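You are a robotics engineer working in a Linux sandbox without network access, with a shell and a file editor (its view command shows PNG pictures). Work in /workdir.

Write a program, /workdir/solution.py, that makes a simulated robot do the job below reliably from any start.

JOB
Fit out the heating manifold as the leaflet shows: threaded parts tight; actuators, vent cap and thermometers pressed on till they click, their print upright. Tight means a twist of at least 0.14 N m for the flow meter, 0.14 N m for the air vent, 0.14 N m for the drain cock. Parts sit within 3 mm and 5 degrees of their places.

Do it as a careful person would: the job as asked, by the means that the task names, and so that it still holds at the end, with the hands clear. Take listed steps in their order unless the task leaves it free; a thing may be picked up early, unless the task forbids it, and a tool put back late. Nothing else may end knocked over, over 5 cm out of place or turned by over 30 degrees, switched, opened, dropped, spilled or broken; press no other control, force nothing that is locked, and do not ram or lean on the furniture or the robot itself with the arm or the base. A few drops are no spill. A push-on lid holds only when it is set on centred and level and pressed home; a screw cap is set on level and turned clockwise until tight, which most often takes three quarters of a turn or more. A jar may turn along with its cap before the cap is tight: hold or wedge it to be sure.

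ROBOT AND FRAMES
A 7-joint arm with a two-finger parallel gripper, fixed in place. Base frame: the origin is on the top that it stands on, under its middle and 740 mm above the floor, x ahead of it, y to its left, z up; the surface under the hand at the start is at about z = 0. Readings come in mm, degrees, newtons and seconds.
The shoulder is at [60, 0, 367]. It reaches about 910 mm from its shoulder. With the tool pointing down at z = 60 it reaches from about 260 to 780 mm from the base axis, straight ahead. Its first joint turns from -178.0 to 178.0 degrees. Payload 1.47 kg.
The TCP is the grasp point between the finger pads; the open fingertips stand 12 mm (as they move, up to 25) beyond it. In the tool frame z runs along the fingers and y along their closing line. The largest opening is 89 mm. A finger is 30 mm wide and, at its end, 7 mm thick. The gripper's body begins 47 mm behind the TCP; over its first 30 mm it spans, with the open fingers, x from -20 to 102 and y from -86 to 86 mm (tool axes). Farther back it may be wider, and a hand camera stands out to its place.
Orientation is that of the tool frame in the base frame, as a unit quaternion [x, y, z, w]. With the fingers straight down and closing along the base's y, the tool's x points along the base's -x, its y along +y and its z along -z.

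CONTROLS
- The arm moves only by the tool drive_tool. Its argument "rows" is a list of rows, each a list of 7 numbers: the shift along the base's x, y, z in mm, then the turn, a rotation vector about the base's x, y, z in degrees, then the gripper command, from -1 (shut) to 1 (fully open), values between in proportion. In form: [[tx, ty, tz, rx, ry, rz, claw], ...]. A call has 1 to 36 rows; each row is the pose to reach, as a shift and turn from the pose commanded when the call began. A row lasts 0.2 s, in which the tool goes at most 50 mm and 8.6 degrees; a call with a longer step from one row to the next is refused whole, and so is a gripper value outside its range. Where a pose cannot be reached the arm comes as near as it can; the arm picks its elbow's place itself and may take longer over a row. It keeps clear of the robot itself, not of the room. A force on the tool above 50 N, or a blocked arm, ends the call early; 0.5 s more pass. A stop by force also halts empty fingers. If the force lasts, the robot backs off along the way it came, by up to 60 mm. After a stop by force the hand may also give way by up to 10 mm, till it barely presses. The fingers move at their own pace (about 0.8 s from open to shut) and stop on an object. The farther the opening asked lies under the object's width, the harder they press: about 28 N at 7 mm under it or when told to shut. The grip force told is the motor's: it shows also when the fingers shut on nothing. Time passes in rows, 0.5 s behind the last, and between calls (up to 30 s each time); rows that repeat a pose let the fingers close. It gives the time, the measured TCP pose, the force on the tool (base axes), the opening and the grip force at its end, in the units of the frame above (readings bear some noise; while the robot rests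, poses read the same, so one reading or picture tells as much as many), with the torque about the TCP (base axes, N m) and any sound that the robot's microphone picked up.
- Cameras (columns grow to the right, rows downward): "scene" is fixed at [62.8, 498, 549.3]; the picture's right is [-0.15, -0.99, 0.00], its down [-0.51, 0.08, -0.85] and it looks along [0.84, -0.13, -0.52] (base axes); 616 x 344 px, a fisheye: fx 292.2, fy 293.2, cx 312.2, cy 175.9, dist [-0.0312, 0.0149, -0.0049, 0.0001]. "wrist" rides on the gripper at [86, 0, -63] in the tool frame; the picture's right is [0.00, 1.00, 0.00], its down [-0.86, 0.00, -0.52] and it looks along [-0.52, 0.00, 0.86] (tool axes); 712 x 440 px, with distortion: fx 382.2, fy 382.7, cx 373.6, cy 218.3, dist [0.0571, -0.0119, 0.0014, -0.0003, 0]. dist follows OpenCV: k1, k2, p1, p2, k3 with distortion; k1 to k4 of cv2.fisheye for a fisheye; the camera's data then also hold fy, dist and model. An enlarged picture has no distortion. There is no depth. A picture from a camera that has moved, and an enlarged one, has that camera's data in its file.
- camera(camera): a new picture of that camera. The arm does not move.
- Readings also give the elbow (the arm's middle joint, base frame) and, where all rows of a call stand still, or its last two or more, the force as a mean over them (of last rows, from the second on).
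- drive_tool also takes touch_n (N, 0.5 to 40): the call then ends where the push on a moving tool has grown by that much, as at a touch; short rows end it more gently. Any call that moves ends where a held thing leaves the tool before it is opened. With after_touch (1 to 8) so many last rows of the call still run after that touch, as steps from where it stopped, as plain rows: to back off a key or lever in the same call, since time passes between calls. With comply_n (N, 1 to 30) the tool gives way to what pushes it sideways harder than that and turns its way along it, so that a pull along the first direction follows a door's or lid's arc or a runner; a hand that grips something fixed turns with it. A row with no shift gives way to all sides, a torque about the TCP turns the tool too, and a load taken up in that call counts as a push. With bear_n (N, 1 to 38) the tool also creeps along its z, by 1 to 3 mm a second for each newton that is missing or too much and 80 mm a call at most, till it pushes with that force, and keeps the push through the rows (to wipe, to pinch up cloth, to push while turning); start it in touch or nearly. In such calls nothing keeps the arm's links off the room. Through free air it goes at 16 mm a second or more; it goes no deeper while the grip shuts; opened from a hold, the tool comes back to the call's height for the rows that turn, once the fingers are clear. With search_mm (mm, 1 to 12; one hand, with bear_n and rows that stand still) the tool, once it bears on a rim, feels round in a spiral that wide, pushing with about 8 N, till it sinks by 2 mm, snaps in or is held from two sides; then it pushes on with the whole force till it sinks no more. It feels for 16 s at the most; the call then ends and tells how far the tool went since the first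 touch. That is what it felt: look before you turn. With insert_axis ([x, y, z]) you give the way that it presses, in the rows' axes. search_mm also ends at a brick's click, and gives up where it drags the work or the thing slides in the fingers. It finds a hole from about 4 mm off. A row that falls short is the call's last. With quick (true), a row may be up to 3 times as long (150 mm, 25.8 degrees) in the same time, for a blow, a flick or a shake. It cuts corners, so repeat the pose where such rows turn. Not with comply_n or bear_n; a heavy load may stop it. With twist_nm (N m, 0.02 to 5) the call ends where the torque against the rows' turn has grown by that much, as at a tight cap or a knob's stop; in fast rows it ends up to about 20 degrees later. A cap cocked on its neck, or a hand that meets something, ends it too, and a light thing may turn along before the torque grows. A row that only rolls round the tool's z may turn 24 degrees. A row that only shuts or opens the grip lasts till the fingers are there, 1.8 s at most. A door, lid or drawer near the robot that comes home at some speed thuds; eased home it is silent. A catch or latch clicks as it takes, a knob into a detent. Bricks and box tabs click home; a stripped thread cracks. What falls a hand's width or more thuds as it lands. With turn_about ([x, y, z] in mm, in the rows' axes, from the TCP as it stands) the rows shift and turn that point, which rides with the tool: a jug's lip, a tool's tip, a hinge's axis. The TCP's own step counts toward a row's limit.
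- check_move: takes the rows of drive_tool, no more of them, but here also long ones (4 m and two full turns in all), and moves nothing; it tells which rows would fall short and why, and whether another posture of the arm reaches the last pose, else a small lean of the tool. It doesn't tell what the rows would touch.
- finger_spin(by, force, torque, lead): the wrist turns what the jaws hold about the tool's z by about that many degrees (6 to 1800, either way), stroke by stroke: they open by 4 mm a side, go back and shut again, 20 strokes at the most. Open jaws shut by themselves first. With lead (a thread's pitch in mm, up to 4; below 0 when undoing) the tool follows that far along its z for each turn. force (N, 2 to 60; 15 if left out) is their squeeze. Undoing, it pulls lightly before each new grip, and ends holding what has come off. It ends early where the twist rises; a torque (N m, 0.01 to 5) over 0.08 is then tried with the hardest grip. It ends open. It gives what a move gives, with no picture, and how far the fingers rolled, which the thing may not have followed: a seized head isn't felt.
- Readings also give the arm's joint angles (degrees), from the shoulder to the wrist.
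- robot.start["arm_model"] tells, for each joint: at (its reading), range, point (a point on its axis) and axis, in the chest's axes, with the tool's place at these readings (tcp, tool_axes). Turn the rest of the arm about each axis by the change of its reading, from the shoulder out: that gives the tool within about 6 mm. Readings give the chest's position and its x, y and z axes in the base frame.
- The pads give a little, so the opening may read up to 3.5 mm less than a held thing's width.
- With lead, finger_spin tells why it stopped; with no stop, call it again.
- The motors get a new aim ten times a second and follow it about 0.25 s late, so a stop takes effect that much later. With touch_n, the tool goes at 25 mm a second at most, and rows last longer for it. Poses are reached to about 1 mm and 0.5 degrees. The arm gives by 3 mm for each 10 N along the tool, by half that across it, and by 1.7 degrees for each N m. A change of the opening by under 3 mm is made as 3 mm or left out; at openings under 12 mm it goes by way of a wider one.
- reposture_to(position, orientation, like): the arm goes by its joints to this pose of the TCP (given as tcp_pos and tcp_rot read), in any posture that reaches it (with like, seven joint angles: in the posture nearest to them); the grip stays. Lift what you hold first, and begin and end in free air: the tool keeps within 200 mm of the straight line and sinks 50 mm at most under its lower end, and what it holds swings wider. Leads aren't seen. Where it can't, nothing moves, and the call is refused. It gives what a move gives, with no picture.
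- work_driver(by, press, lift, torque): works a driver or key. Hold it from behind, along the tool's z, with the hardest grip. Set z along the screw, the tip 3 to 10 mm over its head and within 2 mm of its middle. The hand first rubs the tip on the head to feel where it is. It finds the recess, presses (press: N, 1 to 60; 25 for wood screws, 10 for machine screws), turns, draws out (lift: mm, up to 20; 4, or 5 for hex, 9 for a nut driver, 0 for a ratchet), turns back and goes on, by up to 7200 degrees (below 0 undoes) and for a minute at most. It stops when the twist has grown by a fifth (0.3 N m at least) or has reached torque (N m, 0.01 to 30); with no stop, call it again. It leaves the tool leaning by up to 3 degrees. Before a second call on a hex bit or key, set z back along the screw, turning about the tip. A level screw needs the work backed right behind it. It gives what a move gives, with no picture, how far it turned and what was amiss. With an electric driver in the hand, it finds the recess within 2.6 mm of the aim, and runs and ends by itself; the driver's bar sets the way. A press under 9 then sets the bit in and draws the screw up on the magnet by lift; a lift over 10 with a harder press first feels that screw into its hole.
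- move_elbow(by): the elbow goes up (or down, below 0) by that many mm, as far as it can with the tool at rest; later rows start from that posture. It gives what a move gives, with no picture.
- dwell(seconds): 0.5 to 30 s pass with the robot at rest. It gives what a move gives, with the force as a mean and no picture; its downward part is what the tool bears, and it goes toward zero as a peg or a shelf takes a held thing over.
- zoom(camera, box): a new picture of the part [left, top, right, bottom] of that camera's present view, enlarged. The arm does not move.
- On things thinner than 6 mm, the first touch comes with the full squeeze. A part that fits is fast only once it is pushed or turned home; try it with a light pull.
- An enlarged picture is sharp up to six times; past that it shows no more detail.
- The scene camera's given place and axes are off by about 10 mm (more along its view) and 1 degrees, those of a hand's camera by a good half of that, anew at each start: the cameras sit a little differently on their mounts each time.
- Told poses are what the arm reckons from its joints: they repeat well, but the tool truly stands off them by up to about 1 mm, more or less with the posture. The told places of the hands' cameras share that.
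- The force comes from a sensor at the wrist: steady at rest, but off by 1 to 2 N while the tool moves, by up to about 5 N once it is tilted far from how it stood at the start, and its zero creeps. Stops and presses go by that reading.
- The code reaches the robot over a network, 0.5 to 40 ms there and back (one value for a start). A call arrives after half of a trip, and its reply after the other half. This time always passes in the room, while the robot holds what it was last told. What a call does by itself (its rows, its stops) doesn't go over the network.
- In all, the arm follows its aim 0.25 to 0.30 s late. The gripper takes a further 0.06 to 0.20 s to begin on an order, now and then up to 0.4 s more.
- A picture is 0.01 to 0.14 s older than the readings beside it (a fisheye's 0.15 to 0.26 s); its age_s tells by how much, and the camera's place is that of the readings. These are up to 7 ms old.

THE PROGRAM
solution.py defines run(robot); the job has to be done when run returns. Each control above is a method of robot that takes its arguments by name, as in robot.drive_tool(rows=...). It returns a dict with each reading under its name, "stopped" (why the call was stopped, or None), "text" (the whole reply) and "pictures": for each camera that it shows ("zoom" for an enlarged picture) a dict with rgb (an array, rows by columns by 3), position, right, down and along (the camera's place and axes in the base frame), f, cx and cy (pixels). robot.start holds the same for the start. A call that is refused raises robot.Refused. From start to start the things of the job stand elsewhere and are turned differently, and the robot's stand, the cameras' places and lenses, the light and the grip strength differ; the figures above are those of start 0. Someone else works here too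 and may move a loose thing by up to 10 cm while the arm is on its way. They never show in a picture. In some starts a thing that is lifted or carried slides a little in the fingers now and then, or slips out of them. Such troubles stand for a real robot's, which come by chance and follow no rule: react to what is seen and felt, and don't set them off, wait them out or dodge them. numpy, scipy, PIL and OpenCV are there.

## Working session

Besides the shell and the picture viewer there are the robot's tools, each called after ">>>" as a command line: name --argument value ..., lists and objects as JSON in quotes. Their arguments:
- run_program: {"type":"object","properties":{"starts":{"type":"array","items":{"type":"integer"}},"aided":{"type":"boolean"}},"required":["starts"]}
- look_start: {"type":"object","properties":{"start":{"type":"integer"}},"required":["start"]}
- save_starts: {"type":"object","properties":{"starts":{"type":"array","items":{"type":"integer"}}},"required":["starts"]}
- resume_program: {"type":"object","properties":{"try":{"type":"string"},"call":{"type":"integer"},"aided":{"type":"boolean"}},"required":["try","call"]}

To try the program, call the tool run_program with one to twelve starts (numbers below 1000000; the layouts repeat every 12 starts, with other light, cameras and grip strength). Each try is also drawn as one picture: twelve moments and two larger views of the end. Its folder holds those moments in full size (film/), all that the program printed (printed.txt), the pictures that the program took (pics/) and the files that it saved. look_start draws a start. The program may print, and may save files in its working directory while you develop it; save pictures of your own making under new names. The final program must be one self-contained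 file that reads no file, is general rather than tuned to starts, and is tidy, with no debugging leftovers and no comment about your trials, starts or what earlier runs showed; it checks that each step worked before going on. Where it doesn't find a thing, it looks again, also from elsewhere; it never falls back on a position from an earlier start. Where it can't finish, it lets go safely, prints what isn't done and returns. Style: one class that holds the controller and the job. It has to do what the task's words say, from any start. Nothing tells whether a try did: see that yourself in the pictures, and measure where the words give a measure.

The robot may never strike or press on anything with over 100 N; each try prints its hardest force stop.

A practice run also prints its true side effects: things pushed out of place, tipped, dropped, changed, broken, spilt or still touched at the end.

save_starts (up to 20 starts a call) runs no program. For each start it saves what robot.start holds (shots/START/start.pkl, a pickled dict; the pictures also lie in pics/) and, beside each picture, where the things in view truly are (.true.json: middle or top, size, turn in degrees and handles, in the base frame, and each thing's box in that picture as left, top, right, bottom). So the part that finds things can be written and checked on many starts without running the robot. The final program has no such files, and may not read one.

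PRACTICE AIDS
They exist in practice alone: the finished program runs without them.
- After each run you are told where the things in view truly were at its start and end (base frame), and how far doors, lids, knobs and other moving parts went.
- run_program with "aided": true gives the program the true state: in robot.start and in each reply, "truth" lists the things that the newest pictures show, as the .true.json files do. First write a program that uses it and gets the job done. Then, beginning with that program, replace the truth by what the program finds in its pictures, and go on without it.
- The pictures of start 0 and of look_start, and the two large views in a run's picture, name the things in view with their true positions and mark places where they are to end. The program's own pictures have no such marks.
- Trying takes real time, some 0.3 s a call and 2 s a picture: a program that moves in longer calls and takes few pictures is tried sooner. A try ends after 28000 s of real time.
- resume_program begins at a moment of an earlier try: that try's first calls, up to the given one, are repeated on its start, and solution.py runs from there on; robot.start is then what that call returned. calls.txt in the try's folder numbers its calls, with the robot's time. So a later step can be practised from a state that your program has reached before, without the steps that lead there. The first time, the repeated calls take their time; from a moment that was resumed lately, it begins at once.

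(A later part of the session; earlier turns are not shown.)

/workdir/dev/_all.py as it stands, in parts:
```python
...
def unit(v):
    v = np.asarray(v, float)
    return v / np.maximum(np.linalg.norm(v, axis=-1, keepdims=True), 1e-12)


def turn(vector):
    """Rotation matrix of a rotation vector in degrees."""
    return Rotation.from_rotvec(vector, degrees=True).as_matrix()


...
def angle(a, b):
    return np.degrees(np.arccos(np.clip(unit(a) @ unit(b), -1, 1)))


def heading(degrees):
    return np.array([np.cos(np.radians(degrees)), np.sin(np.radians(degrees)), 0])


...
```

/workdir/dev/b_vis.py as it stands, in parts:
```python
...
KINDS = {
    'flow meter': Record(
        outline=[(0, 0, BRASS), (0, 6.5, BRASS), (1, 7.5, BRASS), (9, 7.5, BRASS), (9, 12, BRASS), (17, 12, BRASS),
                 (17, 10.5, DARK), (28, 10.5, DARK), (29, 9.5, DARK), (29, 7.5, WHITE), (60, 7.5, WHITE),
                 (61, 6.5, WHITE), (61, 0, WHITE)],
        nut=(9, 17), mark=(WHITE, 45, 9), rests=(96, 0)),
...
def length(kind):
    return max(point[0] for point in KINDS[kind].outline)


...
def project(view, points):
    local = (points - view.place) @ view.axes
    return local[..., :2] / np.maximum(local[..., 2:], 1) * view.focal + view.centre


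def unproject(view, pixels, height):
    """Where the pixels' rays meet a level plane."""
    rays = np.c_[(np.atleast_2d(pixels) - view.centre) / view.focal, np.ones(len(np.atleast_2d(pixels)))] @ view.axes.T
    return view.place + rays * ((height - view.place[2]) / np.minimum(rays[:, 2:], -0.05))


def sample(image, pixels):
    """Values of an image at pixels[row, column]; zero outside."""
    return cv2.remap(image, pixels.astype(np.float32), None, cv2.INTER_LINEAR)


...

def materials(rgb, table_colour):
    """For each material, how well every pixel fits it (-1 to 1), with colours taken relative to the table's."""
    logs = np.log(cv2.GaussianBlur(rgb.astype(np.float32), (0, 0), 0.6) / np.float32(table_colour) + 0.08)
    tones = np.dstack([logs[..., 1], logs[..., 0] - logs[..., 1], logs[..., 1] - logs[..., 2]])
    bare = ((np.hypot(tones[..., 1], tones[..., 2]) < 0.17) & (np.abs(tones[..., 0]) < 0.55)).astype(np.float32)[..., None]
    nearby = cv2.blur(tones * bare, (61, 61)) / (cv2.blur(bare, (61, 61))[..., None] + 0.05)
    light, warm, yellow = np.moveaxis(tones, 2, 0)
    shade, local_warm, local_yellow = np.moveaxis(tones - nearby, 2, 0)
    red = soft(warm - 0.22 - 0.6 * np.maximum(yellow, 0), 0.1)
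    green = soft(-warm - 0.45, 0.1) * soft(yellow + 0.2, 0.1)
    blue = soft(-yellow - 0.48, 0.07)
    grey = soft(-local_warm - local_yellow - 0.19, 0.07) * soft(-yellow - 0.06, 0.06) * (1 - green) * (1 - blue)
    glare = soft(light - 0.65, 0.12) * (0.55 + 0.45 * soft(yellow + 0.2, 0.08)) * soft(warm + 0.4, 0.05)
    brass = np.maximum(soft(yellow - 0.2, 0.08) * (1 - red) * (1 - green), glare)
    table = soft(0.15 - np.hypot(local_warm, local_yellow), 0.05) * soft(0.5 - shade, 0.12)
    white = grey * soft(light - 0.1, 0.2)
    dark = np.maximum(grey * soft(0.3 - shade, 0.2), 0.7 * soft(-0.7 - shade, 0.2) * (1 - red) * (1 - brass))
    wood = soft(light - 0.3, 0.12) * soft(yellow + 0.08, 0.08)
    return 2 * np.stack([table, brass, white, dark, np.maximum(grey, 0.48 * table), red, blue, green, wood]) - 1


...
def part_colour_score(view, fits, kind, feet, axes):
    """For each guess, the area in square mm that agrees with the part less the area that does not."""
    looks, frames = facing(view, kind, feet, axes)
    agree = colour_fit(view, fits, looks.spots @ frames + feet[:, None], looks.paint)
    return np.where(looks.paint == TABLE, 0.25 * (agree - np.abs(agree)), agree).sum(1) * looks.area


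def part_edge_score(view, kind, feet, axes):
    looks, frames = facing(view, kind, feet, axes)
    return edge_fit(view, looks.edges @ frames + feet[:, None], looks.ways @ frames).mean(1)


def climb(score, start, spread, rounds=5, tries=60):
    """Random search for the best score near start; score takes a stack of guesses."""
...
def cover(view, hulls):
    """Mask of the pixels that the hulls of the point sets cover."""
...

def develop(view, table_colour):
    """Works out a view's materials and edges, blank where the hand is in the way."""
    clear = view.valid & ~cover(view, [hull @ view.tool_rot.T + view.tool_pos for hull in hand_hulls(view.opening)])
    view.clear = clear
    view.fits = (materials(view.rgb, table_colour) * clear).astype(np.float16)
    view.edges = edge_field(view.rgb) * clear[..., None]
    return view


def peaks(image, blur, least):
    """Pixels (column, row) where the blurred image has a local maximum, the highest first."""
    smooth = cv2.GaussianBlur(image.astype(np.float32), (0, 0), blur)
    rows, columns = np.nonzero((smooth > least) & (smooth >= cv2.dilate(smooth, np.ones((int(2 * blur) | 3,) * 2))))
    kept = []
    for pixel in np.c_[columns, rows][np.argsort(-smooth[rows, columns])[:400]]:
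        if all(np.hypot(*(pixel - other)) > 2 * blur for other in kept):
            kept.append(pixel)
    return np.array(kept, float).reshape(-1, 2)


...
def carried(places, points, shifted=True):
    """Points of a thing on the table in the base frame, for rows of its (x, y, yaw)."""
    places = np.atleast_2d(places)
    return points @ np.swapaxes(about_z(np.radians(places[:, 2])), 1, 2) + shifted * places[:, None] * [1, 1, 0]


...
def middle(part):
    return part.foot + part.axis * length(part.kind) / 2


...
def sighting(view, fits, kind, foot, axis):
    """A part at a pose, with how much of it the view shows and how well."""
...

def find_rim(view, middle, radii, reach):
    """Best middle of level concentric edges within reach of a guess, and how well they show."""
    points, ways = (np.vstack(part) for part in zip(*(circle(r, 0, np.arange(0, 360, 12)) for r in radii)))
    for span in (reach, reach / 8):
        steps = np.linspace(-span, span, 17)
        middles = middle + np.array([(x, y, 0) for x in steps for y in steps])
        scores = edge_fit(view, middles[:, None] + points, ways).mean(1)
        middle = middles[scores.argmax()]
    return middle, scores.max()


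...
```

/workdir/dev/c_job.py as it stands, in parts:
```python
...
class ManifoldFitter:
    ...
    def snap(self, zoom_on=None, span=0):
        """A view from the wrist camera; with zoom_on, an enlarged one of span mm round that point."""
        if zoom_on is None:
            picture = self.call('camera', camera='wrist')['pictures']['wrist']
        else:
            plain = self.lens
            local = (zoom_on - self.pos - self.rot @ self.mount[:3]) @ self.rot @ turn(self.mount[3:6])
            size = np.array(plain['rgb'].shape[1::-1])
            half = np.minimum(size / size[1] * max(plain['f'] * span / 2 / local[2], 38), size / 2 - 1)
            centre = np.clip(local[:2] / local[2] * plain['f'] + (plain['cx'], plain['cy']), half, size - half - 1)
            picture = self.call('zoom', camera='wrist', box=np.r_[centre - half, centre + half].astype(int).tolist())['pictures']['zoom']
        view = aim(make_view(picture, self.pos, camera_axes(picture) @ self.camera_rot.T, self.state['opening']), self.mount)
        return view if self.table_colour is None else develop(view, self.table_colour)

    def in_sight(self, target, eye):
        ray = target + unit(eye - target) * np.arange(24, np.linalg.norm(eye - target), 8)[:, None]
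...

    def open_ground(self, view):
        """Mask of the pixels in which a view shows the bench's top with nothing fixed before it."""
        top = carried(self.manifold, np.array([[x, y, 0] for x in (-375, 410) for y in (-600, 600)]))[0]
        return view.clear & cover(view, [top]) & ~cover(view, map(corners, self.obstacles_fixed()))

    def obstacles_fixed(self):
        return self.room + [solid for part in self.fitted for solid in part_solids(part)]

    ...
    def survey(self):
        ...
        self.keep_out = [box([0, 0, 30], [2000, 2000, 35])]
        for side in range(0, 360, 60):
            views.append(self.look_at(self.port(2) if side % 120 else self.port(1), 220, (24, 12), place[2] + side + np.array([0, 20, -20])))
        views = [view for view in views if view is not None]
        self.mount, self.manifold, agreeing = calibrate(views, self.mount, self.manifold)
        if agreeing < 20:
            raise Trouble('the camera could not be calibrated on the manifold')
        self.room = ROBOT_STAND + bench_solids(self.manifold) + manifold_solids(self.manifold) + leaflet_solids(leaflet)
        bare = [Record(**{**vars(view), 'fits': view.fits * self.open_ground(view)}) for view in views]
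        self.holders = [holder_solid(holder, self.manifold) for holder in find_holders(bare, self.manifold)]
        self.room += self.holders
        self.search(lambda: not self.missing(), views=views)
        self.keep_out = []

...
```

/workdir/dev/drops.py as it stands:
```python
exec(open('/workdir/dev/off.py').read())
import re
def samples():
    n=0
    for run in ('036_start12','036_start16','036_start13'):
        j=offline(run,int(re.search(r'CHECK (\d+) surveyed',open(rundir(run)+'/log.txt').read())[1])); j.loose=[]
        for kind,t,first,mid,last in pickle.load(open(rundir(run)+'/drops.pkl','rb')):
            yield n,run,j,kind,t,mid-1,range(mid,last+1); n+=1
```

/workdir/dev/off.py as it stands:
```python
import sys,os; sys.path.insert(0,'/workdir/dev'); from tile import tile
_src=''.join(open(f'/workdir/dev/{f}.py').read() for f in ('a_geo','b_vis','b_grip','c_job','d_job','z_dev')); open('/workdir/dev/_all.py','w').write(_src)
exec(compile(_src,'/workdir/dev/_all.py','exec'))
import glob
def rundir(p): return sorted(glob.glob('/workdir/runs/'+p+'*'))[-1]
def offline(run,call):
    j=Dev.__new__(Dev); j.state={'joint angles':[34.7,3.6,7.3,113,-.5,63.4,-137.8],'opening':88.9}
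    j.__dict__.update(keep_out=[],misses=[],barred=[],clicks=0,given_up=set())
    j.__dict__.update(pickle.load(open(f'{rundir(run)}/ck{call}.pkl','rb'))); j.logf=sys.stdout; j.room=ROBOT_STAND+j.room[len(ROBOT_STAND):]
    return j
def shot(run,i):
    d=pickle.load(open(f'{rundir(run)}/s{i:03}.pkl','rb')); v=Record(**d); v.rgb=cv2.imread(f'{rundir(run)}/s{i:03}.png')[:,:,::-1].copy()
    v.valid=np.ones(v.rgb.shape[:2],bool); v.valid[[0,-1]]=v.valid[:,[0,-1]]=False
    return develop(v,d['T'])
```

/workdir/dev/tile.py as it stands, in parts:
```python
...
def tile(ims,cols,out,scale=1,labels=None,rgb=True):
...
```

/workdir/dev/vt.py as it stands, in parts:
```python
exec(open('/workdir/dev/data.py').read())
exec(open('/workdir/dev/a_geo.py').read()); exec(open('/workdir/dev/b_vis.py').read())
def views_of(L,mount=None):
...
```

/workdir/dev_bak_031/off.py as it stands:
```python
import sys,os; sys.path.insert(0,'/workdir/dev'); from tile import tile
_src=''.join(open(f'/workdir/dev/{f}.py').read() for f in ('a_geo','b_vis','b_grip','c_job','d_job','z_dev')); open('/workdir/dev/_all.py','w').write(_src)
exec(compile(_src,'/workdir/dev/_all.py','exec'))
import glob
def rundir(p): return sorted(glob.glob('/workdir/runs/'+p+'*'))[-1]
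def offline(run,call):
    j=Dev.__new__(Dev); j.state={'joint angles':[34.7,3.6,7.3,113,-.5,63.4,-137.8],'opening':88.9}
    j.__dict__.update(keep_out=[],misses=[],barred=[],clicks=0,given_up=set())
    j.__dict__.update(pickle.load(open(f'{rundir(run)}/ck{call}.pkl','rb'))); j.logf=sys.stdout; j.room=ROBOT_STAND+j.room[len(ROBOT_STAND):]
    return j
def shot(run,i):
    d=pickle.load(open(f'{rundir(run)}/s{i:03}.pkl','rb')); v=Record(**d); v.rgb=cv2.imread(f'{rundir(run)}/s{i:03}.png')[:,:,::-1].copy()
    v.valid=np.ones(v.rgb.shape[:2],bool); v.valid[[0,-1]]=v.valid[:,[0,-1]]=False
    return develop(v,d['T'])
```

View /workdir/v/a.png

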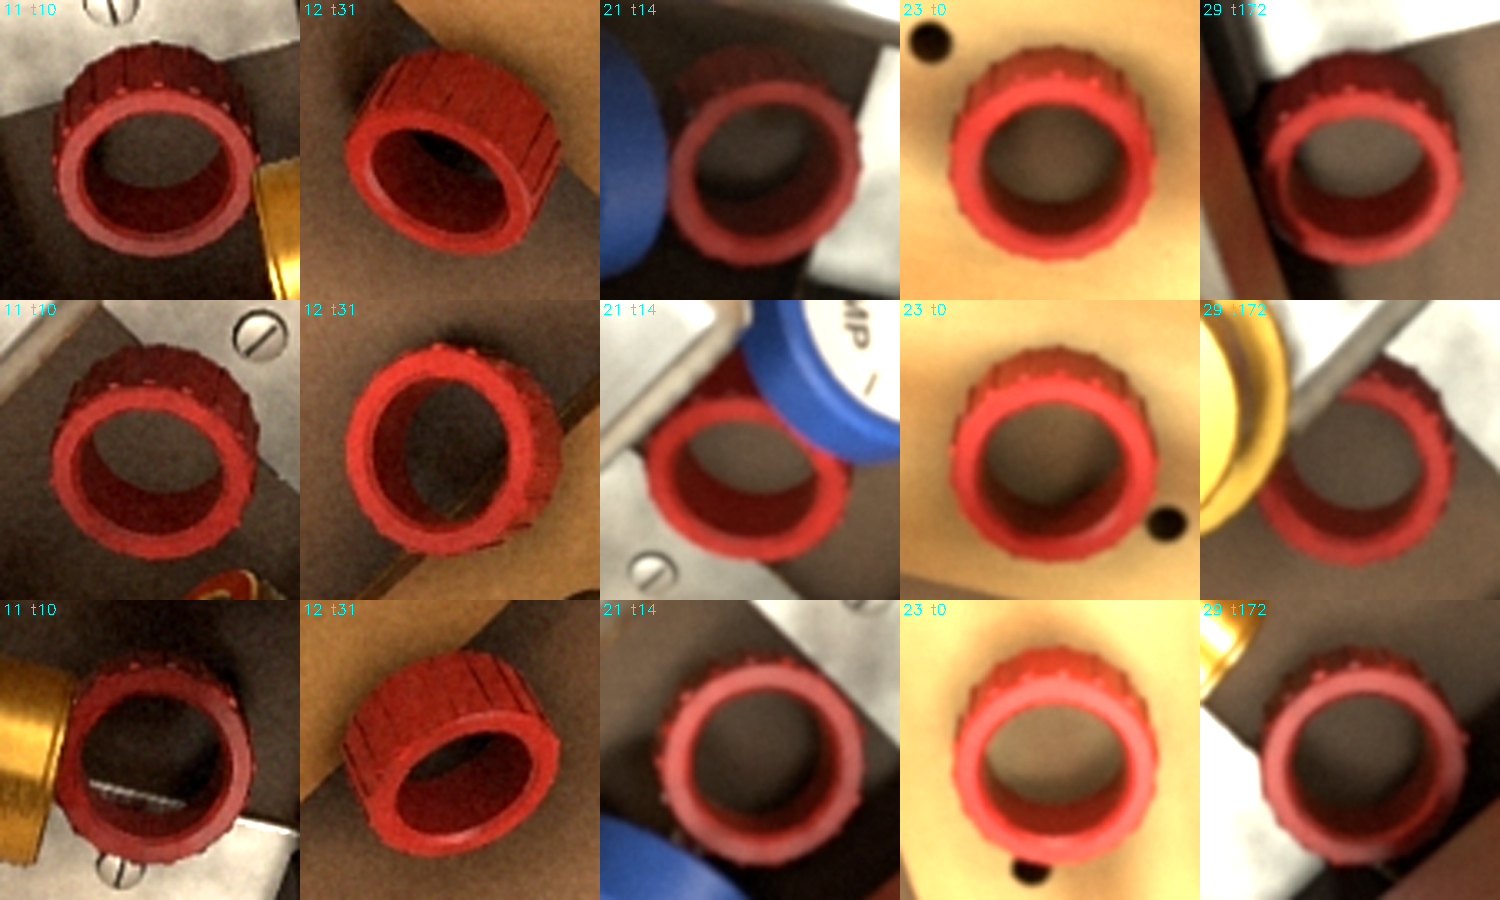

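```bash
cd /workdir; export OMP_NUM_THREADS=1; python3 - <<'E'
s=open('dev/b_vis.py').read()
s=s.replace('''def materials(rgb, table_colour):
    """For each material, how well every pixel fits it (-1 to 1), with colours taken relative to the table's."""
''','''def materials(rgb, table_colour, boards):
    """For each material, how well every pixel fits it (-1 to 1), with colours taken relative to the table's.

    Within the mask boards, wood passes for table.
    """
''')
s=s.replace('''    bare = ((np.hypot(tones''','''    tones[boards] -= np.clip(tones[boards], 0, (0.25, 0, 0.22))
    bare = ((np.hypot(tones''')
s=s.replace('''def develop(view, table_colour):''','''def develop(view, table_colour, holders=()):''')
s=s.replace('''materials(view.rgb, table_colour) * clear''','''materials(view.rgb, table_colour, cover(view, map(corners, holders))) * clear''')
s=s.replace('''def peaks(image, blur, least):''','''def masked(view, mask):
    """A copy of a view that is blank outside a mask."""
    return Record(**{**vars(view), 'fits': view.fits * mask, 'edges': view.edges * mask[..., None]})


def peaks(image, blur, least):''')
s=s.replace('''def find_rim(view, middle, radii, reach):''','''def find_stray(views, kind, point):
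    """The part, lying any way at all, that fits several views best with its mark somewhere near a point."""
    material, height, radius = KINDS[kind].mark
    half, outline = length(kind) / 2, np.array(KINDS[kind].outline)

    def poses(rows):
        axes = unit(rows[:, 3:])
        return rows[:, :3] - axes * half, axes

    def sunk(rows):
        feet, axes = poses(rows)
        rims = feet[:, 2:] + outline[:, 0] * axes[:, 2:] - outline[:, 1] * np.hypot(axes[:, :1], axes[:, 1:2])
        return np.maximum(0, -0.5 - rims.min(1))

    def colours(rows):
        return np.mean([part_colour_score(view, view.fits, kind, *poses(rows)) for view in views], 0) - 30 * sunk(rows)

    def edges(rows):
        return np.mean([part_edge_score(view, kind, *poses(rows)) for view in views], 0) - 0.05 * sunk(rows)

    cells = point * [1, 1, 0] + np.mgrid[-18:19:3, -18:19:3, 8:80:3].reshape(3, -1).T
    blurred = [cv2.GaussianBlur((view.fits[material] > 0).astype(np.float32), (0, 0),
                                0.5 * radius * view.focal[0] / np.linalg.norm(view.place - point)) for view in views]
    mark = cells[sum(np.sqrt(sample(image, project(view, cells)[None])[0]) for image, view in zip(blurred, views)).argmax()]
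    shifts = np.mgrid[-1:2, -1:2, -2:2].reshape(3, -1).T * np.clip(0.35 * radius, 4, 8)
    guesses = []
    for tilt in range(0, 181, 30):
        for way in range(0, 360, 30) if tilt % 180 else [0]:
            axis = turn(heading(way) * tilt)[:, 2]
            rows = np.c_[mark + axis * (half - height) + shifts, np.tile(axis, (len(shifts), 1))]
            scores = colours(rows)
            guesses.append((scores.max(), rows[scores.argmax()]))
    starts, found = [], []
    for _, row in sorted(guesses, key=lambda guess: -guess[0]):
        if len(starts) < 8 and all(angle(row[3:], other[3:]) > 40 for other in starts):
            starts.append(row)
    for row in starts:
        row = climb(colours, row, (3, 3, 3, 0.2, 0.2, 0.2), 4, 80)[0]
        for spread in (2.5, 1):
            row, fit = climb(edges, np.r_[row[:3], unit(row[3:])], spread * np.array([1, 1, 1, 0.05, 0.05, 0.05]), 4, 120)
        (foot,), (axis,) = poses(row[None])
        seen = [sighting(view, view.fits, kind, foot, axis) for view in views]
        shown = np.array([part.shown for part in seen]) + 1e-3
        found.append(Record(kind=kind, foot=foot, axis=axis, tilt=angle(axis, Z), shown=shown.mean(), outline=fit / shown.mean(),
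                            match=np.average([part.match for part in seen], weights=shown),
                            worth=max(colours(row[None])[0], 0) * (fit + 0.1) ** 2))
    return max(found, key=lambda part: part.worth)


def find_rim(view, middle, radii, reach):''')
open('dev/b_vis.py','w').write(s)
s=open('dev/c_job.py').read()
s=s.replace("""        bare = [Record(**{**vars(view), 'fits': view.fits * self.open_ground(view)}) for view in views]
""","""        bare = [masked(view, self.open_ground(view)) for view in views]
""")
s=s.replace("else develop(view, self.table_colour)\n\n    def in_sight","else develop(view, self.table_colour, self.holders)\n\n    def in_sight")
s=s.replace('''    def open_ground(self, view):
        """Mask of the pixels in which a view shows the bench's top with nothing fixed before it."""
        top = carried(self.manifold, np.array([[x, y, 0] for x in (-375, 410) for y in (-600, 600)]))[0]
        return view.clear & cover(view, [top]) & ~cover(view, map(corners, self.obstacles_fixed()))
''','''    def open_ground(self, view, level=0):
        """Mask of the pixels in which a view shows the bench's top with nothing fixed above a level before it."""
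        top = carried(self.manifold, np.array([[x, y, 0] for x in (-375, 410) for y in (-600, 600)]))[0]
        hulls = [hull for hull in map(corners, self.obstacles_fixed()) if hull[:, 2].max() > level]
        return view.clear & cover(view, [top]) & ~cover(view, hulls)
''')
open('dev/c_job.py','w').write(s)
s=open('dev/off.py').read()
s=s.replace("def shot(run,i):","def shot(run,i,holders=()):").replace("return develop(v,d['T'])","return develop(v,d['T'],holders)")
open('dev/off.py','w').write(s)
E
cat > dev/t.py <<'E'
exec(open('/workdir/dev/drops.py').read())
T=[]
for n,run,j,kind,t,over,close in samples():
    if n%2!=int(sys.argv[1]): continue
    c=np.array(t['centre'],float)
    v=shot(run,over,j.holders); v=masked(v,j.open_ground(v,17))
    material,_,radius=KINDS[kind].mark
    scale = v.focal[0] * max(-v.axes[2, 2], 0.5) / v.place[2]
    P=unproject(v,peaks(v.fits[material]>0,.5*radius*scale,2.4/radius if radius>20 else .18),20)
    if not len(P): print(n,kind,'no peaks'); continue
    k=np.linalg.norm((P-c)[:,:2],axis=1).argmin()
    V=[shot(run,i,j.holders) for i in close]; V=[masked(v,j.open_ground(v,17)) for v in V]
    t0=time.time(); p=find_stray(V,kind,P[k])
    print(n,kind,f'peak {k}/{len(P)} off {np.linalg.norm((P[k]-c)[:2]):.0f}','err',middle(p)-c,'tilt',round(p.tilt),t['tilt'],f'shown {p.shown:.2f} out {p.outline:.2f} match {p.match:.2f} w {p.worth:.0f} {time.time()-t0:.0f}s',flush=True)
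E
(python3 dev/t.py 0 > v/o0.txt 2>&1 & python3 dev/t.py 1 > v/o1.txt 2>&1; wait); sort -n v/o0.txt v/o1.txt
```

```text
                      ~~~~~~~~~~^^^^^^^^^^^^^
                      ~~~~~~~~~~^^^^^^^^^^^^^
                 ^^^^^^^^^^^^^^^^^^^^^^^^^^^^^^^^^^^^^^^^^^^^^^^^^^^^^^^^^^^^^^^^^^^^^^^^^^^^^^^^^^^^^^^^^^^^^^^^^^^^^^^^
                 ^^^^^^^^^^^^^^^^^^^^^^^^^^^^^^^^^^^^^^^^^^^^^^^^^^^^^^^^^^^^^^^^^^^^^^^^^^^^^^^^^^^^^^^^^^^^^^^^^^^^^^^^
    mark = cells[sum(np.sqrt(sample(image, project(view, cells)[None])[0]) for image, view in zip(blurred, views)).argmax()]
    mark = cells[sum(np.sqrt(sample(image, project(view, cells)[None])[0]) for image, view in zip(blurred, views)).argmax()]
    t0=time.time(); p=find_stray(V,kind,P[k])
    t0=time.time(); p=find_stray(V,kind,P[k])
  File "/workdir/dev/_all.py", line 754, in find_stray
  File "/workdir/dev/_all.py", line 754, in find_stray
  File "/workdir/dev/t.py", line 13, in <module>
  File "/workdir/dev/t.py", line 13, in <module>
0 air vent peak 0/8 off 3 err [ 0.1 -0.7  0. ] tilt 87 88 shown 0.96 out 0.36 match 0.94 w 307 1s
AttributeError: 'int' object has no attribute 'argmax'
AttributeError: 'int' object has no attribute 'argmax'
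Traceback (most recent call last):
Traceback (most recent call last):
1 flow meter peak 5/11 off 96 err [-108.2   44.6    2.8] tilt 101 96 shown 0.26 out 0.33 match 0.36 w 2 1s
3 flow meter peak 2/4 off 12 err [-0.3  0.3  0.3] tilt 96 96 shown 1.00 out 0.62 match 0.53 w 299 0s
5 vent cap peak 2/15 off 1 err [ 0.6 -0.   1.1] tilt 2 0 shown 1.00 out 0.77 match 0.41 w 73 0s
7 valve insert peak 5/10 off 3 err [0.5 0.4 0.5] tilt 1 0 shown 1.00 out 0.56 match 0.91 w 176 1s
```

```bash
cd /workdir; export OMP_NUM_THREADS=1; sed -i 's/    if n%2!=int(sys.argv\[1\]): continue/    if n%2!=int(sys.argv[1]): continue\n    if not len(close): print(n,kind,"no close views",t["centre"]); continue/; s/p=find_stray(V,kind,P\[k\])/p=find_stray(V,kind,P[k] if np.linalg.norm((P[k]-c)[:2])<35 else c+8)/; s/print(n,kind,f.peak/print(n,kind,len(V),f\x27peak/' dev/t.py
(python3 dev/t.py 0 > v/o0.txt 2>&1 & python3 dev/t.py 1 > v/o1.txt 2>&1; wait); sort -n v/o0.txt v/o1.txt
```

```text
0 air vent 3 peak 0/8 off 3 err [ 0.1 -0.7  0. ] tilt 87 88 shown 0.96 out 0.36 match 0.94 w 307 1s
1 flow meter 3 peak 5/11 off 96 err [ 0.1 -0.5  0.6] tilt 96 96 shown 0.97 out 0.66 match 0.74 w 435 1s
2 valve insert no close views [169.0, 37.0, 10.0]
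3 flow meter 3 peak 2/4 off 12 err [-0.3  0.3  0.3] tilt 96 96 shown 1.00 out 0.62 match 0.53 w 299 1s
4 drain cock 3 peak 0/1 off 25 err [ 0.8 -0.5  0.4] tilt 88 87 shown 1.00 out 0.59 match 0.50 w 327 1s
5 vent cap 3 peak 2/15 off 1 err [ 0.6 -0.   1.1] tilt 2 0 shown 1.00 out 0.77 match 0.41 w 73 0s
6 actuator 3 peak 0/8 off 3 err [0.3 0.2 1.1] tilt 90 90 shown 0.97 out 0.65 match 0.31 w 310 1s
7 valve insert 3 peak 5/10 off 3 err [0.5 0.4 0.5] tilt 1 0 shown 1.00 out 0.56 match 0.91 w 176 1s
8 actuator 3 peak 5/11 off 5 err [ 0.6 -0.3  1.3] tilt 91 91 shown 0.97 out 0.60 match 0.65 w 752 1s
9 blue thermometer no close views [137.0, -85.0, 12.0]
10 lock ring 3 peak 0/4 off 1 err [-0.1  0.1  0.9] tilt 89 90 shown 1.00 out 0.64 match 0.84 w 230 1s
11 lock ring 3 peak 1/4 off 8 err [0.5 0.  1. ] tilt 10 10 shown 0.95 out 0.70 match 0.90 w 297 1s
12 lock ring 3 peak 1/4 off 7 err [ 0.3 -0.   0.6] tilt 150 31 shown 1.00 out 0.64 match 0.99 w 410 1s
13 flow meter 3 peak 7/10 off 13 err [-0.8  1.1 -0.2] tilt 96 96 shown 1.00 out 0.59 match 0.78 w 419 1s
14 red thermometer 3 peak 0/4 off 4 err [-1.4 -1.5 -0.3] tilt 178 180 shown 1.00 out 0.66 match 0.99 w 641 1s
15 valve insert 3 peak 3/11 off 3 err [-0.9 -1.3  0.4] tilt 79 74 shown 1.00 out 0.39 match 0.79 w 88 1s
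16 valve insert 2 peak 12/20 off 3 err [-0.7 -0.8  2.3] tilt 73 75 shown 0.79 out 0.37 match 0.82 w 50 0s
17 air vent no peaks
18 vent cap 3 peak 0/13 off 2 err [-0.6 -0.   0.2] tilt 90 90 shown 1.00 out 0.48 match 0.35 w 27 0s
19 red thermometer 3 peak 2/4 off 2 err [ 0.  -0.1  0.2] tilt 53 53 shown 1.00 out 0.64 match 0.63 w 363 1s
20 blue thermometer 3 peak 0/1 off 5 err [-0.4  0.4  1.2] tilt 45 44 shown 0.97 out 0.64 match 0.59 w 328 1s
21 lock ring 3 peak 0/1 off 7 err [-0.7  0.1  1.2] tilt 16 14 shown 0.98 out 0.65 match 0.66 w 168 1s
22 valve insert 3 peak 6/14 off 11 err [0.5 0.6 0.7] tilt 76 74 shown 1.00 out 0.45 match 0.86 w 125 1s
23 lock ring 3 peak 1/2 off 10 err [-0.   0.   0.1] tilt 179 0 shown 1.00 out 0.68 match 0.90 w 375 1s
24 flow meter 3 peak 3/9 off 14 err [-0.4 -0.2 -0.1] tilt 91 91 shown 1.00 out 0.39 match 0.76 w 197 1s
25 flow meter 3 peak 1/5 off 1 err [ 0.2 -0.4 -0.3] tilt 1 0 shown 1.00 out 0.51 match -0.04 w 0 1s
26 actuator 3 peak 0/4 off 1 err [-0.8  0.1  1.1] tilt 90 91 shown 1.00 out 0.58 match 0.55 w 635 1s
27 valve insert 3 peak 2/5 off 2 err [0.  0.2 0.8] tilt 78 74 shown 1.00 out 0.49 match 0.89 w 161 1s
28 drain cock 3 peak 0/1 off 23 err [0.1 0.1 0. ] tilt 88 87 shown 0.97 out 0.51 match 0.76 w 333 0s
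29 lock ring 3 peak 2/3 off 9 err [-0.1 -0.9  1.3] tilt 8 172 shown 0.92 out 0.63 match 0.77 w 195 1s
```

```bash
cd /workdir; export OMP_NUM_THREADS=1; cat > dev/t.py <<'E'
exec(open('/workdir/dev/drops.py').read())
for n,run,j,kind0,t,over,close in samples():
    if n%2!=int(sys.argv[1]) or len(close)<2: continue
    c=np.array(t['centre'],float)
    V=[shot(run,i,j.holders) for i in [over,*close]]
    TR=[np.array(x['centre'],float) for v in V for x in v.truth if 'holder' not in x['name'] and 'leaf' not in x['name']]
    V=[masked(v,j.open_ground(v,17)) for v in V]; v=V[0]
    for kind in KINDS:
        material,_,radius=KINDS[kind].mark
        scale = v.focal[0] * max(-v.axes[2, 2], 0.5) / v.place[2]
        P=unproject(v,peaks(v.fits[material]>0,.5*radius*scale,2.4/radius if radius>20 else .18),20)
        for q in P:
            own=kind==kind0 and np.linalg.norm((q-c)[:2])<26
            if not own and (np.linalg.norm((q-c)[:2])>110 or min(np.linalg.norm((q-x)[:2]) for x in TR)<48): continue
            a=find_stray(V[:1],kind,q); p=find_stray(V[1:],kind,q)
            if not own and min(np.linalg.norm((middle(p)-x)[:2]) for x in TR)<25: continue
            print('T' if own else 'F',n,kind.split()[-1],f'| {a.shown:.2f} {a.outline:.2f} {a.match:.2f} {a.worth:.0f} | {p.shown:.2f} {p.outline:.2f} {p.match:.2f} {p.worth:.0f}',flush=True)
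E
(python3 dev/t.py 0 > v/o0.txt 2>&1 & python3 dev/t.py 1 > v/o1.txt 2>&1; wait); cat v/o0.txt v/o1.txt | grep ^T | sort -k3,3 | paste - -; cat v/o0.txt v/o1.txt | grep -c ^F;  cat v/o0.txt v/o1.txt | grep ^F | awk '$10>0.4 && $11+0.25*$12>0.3' | sort -k3,3 | paste - -; echo single; cat v/o0.txt v/o1.txt | grep ^F | awk '$5>0.4 && $6+0.25*$7>0.4' | sort -k3,3 | paste - -
```

```text
T 26 actuator | 1.00 0.59 0.49 788 | 1.00 0.58 0.55 635	T 6 actuator | 0.99 0.59 0.63 851 | 0.97 0.65 0.31 310
T 8 actuator | 0.75 0.65 0.81 402 | 0.97 0.60 0.65 752	T 18 cap | 1.00 0.50 0.23 21 | 1.00 0.48 0.35 27
T 5 cap | 1.00 0.66 0.34 42 | 1.00 0.77 0.41 73	T 28 cock | 1.00 0.49 0.44 307 | 0.97 0.51 0.76 333
T 4 cock | 1.00 0.60 0.65 427 | 1.00 0.59 0.50 327	T 15 insert | 1.00 0.37 0.48 49 | 1.00 0.39 0.79 88
T 16 insert | 0.46 0.29 -0.32 0 | 0.79 0.37 0.82 50	T 22 insert | 1.00 0.17 0.62 14 | 1.00 0.45 0.86 125
T 27 insert | 1.00 0.52 0.79 158 | 1.00 0.49 0.89 161	T 7 insert | 1.00 0.95 -0.01 14 | 1.00 0.56 0.91 176
T 13 meter | 1.00 0.66 0.72 460 | 1.00 0.59 0.78 419	T 24 meter | 0.51 0.54 0.96 59 | 1.00 0.39 0.77 201
T 24 meter | 1.00 0.44 0.33 111 | 1.00 0.39 0.76 197	T 25 meter | 1.00 0.63 0.25 113 | 1.00 0.51 -0.04 0
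T 3 meter | 1.00 0.52 0.53 224 | 1.00 0.62 0.53 299	T 10 ring | 1.00 0.80 0.99 326 | 1.00 0.64 0.84 230
T 11 ring | 0.45 0.81 0.76 45 | 0.95 0.70 0.90 297	T 12 ring | 1.00 0.70 0.97 443 | 1.00 0.64 0.99 410
T 21 ring | 1.00 0.87 0.54 114 | 0.98 0.65 0.66 168	T 23 ring | 1.00 0.48 0.57 98 | 1.00 0.68 0.92 381
T 23 ring | 1.00 0.48 0.66 96 | 1.00 0.68 0.90 375	T 29 ring | 0.40 0.60 0.58 10 | 0.92 0.63 0.77 195
T 14 thermometer | 1.00 0.75 0.99 876 | 1.00 0.66 0.99 641	T 19 thermometer | 1.00 0.70 0.87 595 | 1.00 0.64 0.63 363
T 20 thermometer | 1.00 0.73 0.82 645 | 0.97 0.64 0.59 328	T 0 vent | 1.00 0.32 0.71 204 | 0.96 0.36 0.94 307
99
F 5 cock | 1.00 0.61 0.33 311 | 1.00 0.60 0.56 358	
single
F 10 actuator | 0.86 0.41 0.21 58 | 0.64 0.14 -0.24 0	F 24 actuator | 0.75 0.38 0.37 75 | 0.53 0.12 -0.02 0
F 28 actuator | 0.46 0.37 0.14 11 | 0.26 0.32 -0.32 0	F 5 cock | 1.00 0.61 0.33 311 | 1.00 0.60 0.56 358
F 0 insert | 1.00 0.39 0.05 0 | 1.00 0.16 -0.15 0	F 11 insert | 1.00 0.47 -0.17 0 | 0.72 0.15 -0.47 0
F 20 insert | 0.53 0.59 0.13 5 | 0.39 0.18 -0.56 0	F 21 insert | 1.00 0.46 -0.22 0 | 0.10 0.43 -1.00 0
F 28 insert | 1.00 0.49 0.01 0 | 0.88 0.17 -0.29 0	F 10 meter | 0.50 0.61 0.93 62 | 0.40 0.33 -0.52 0
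```

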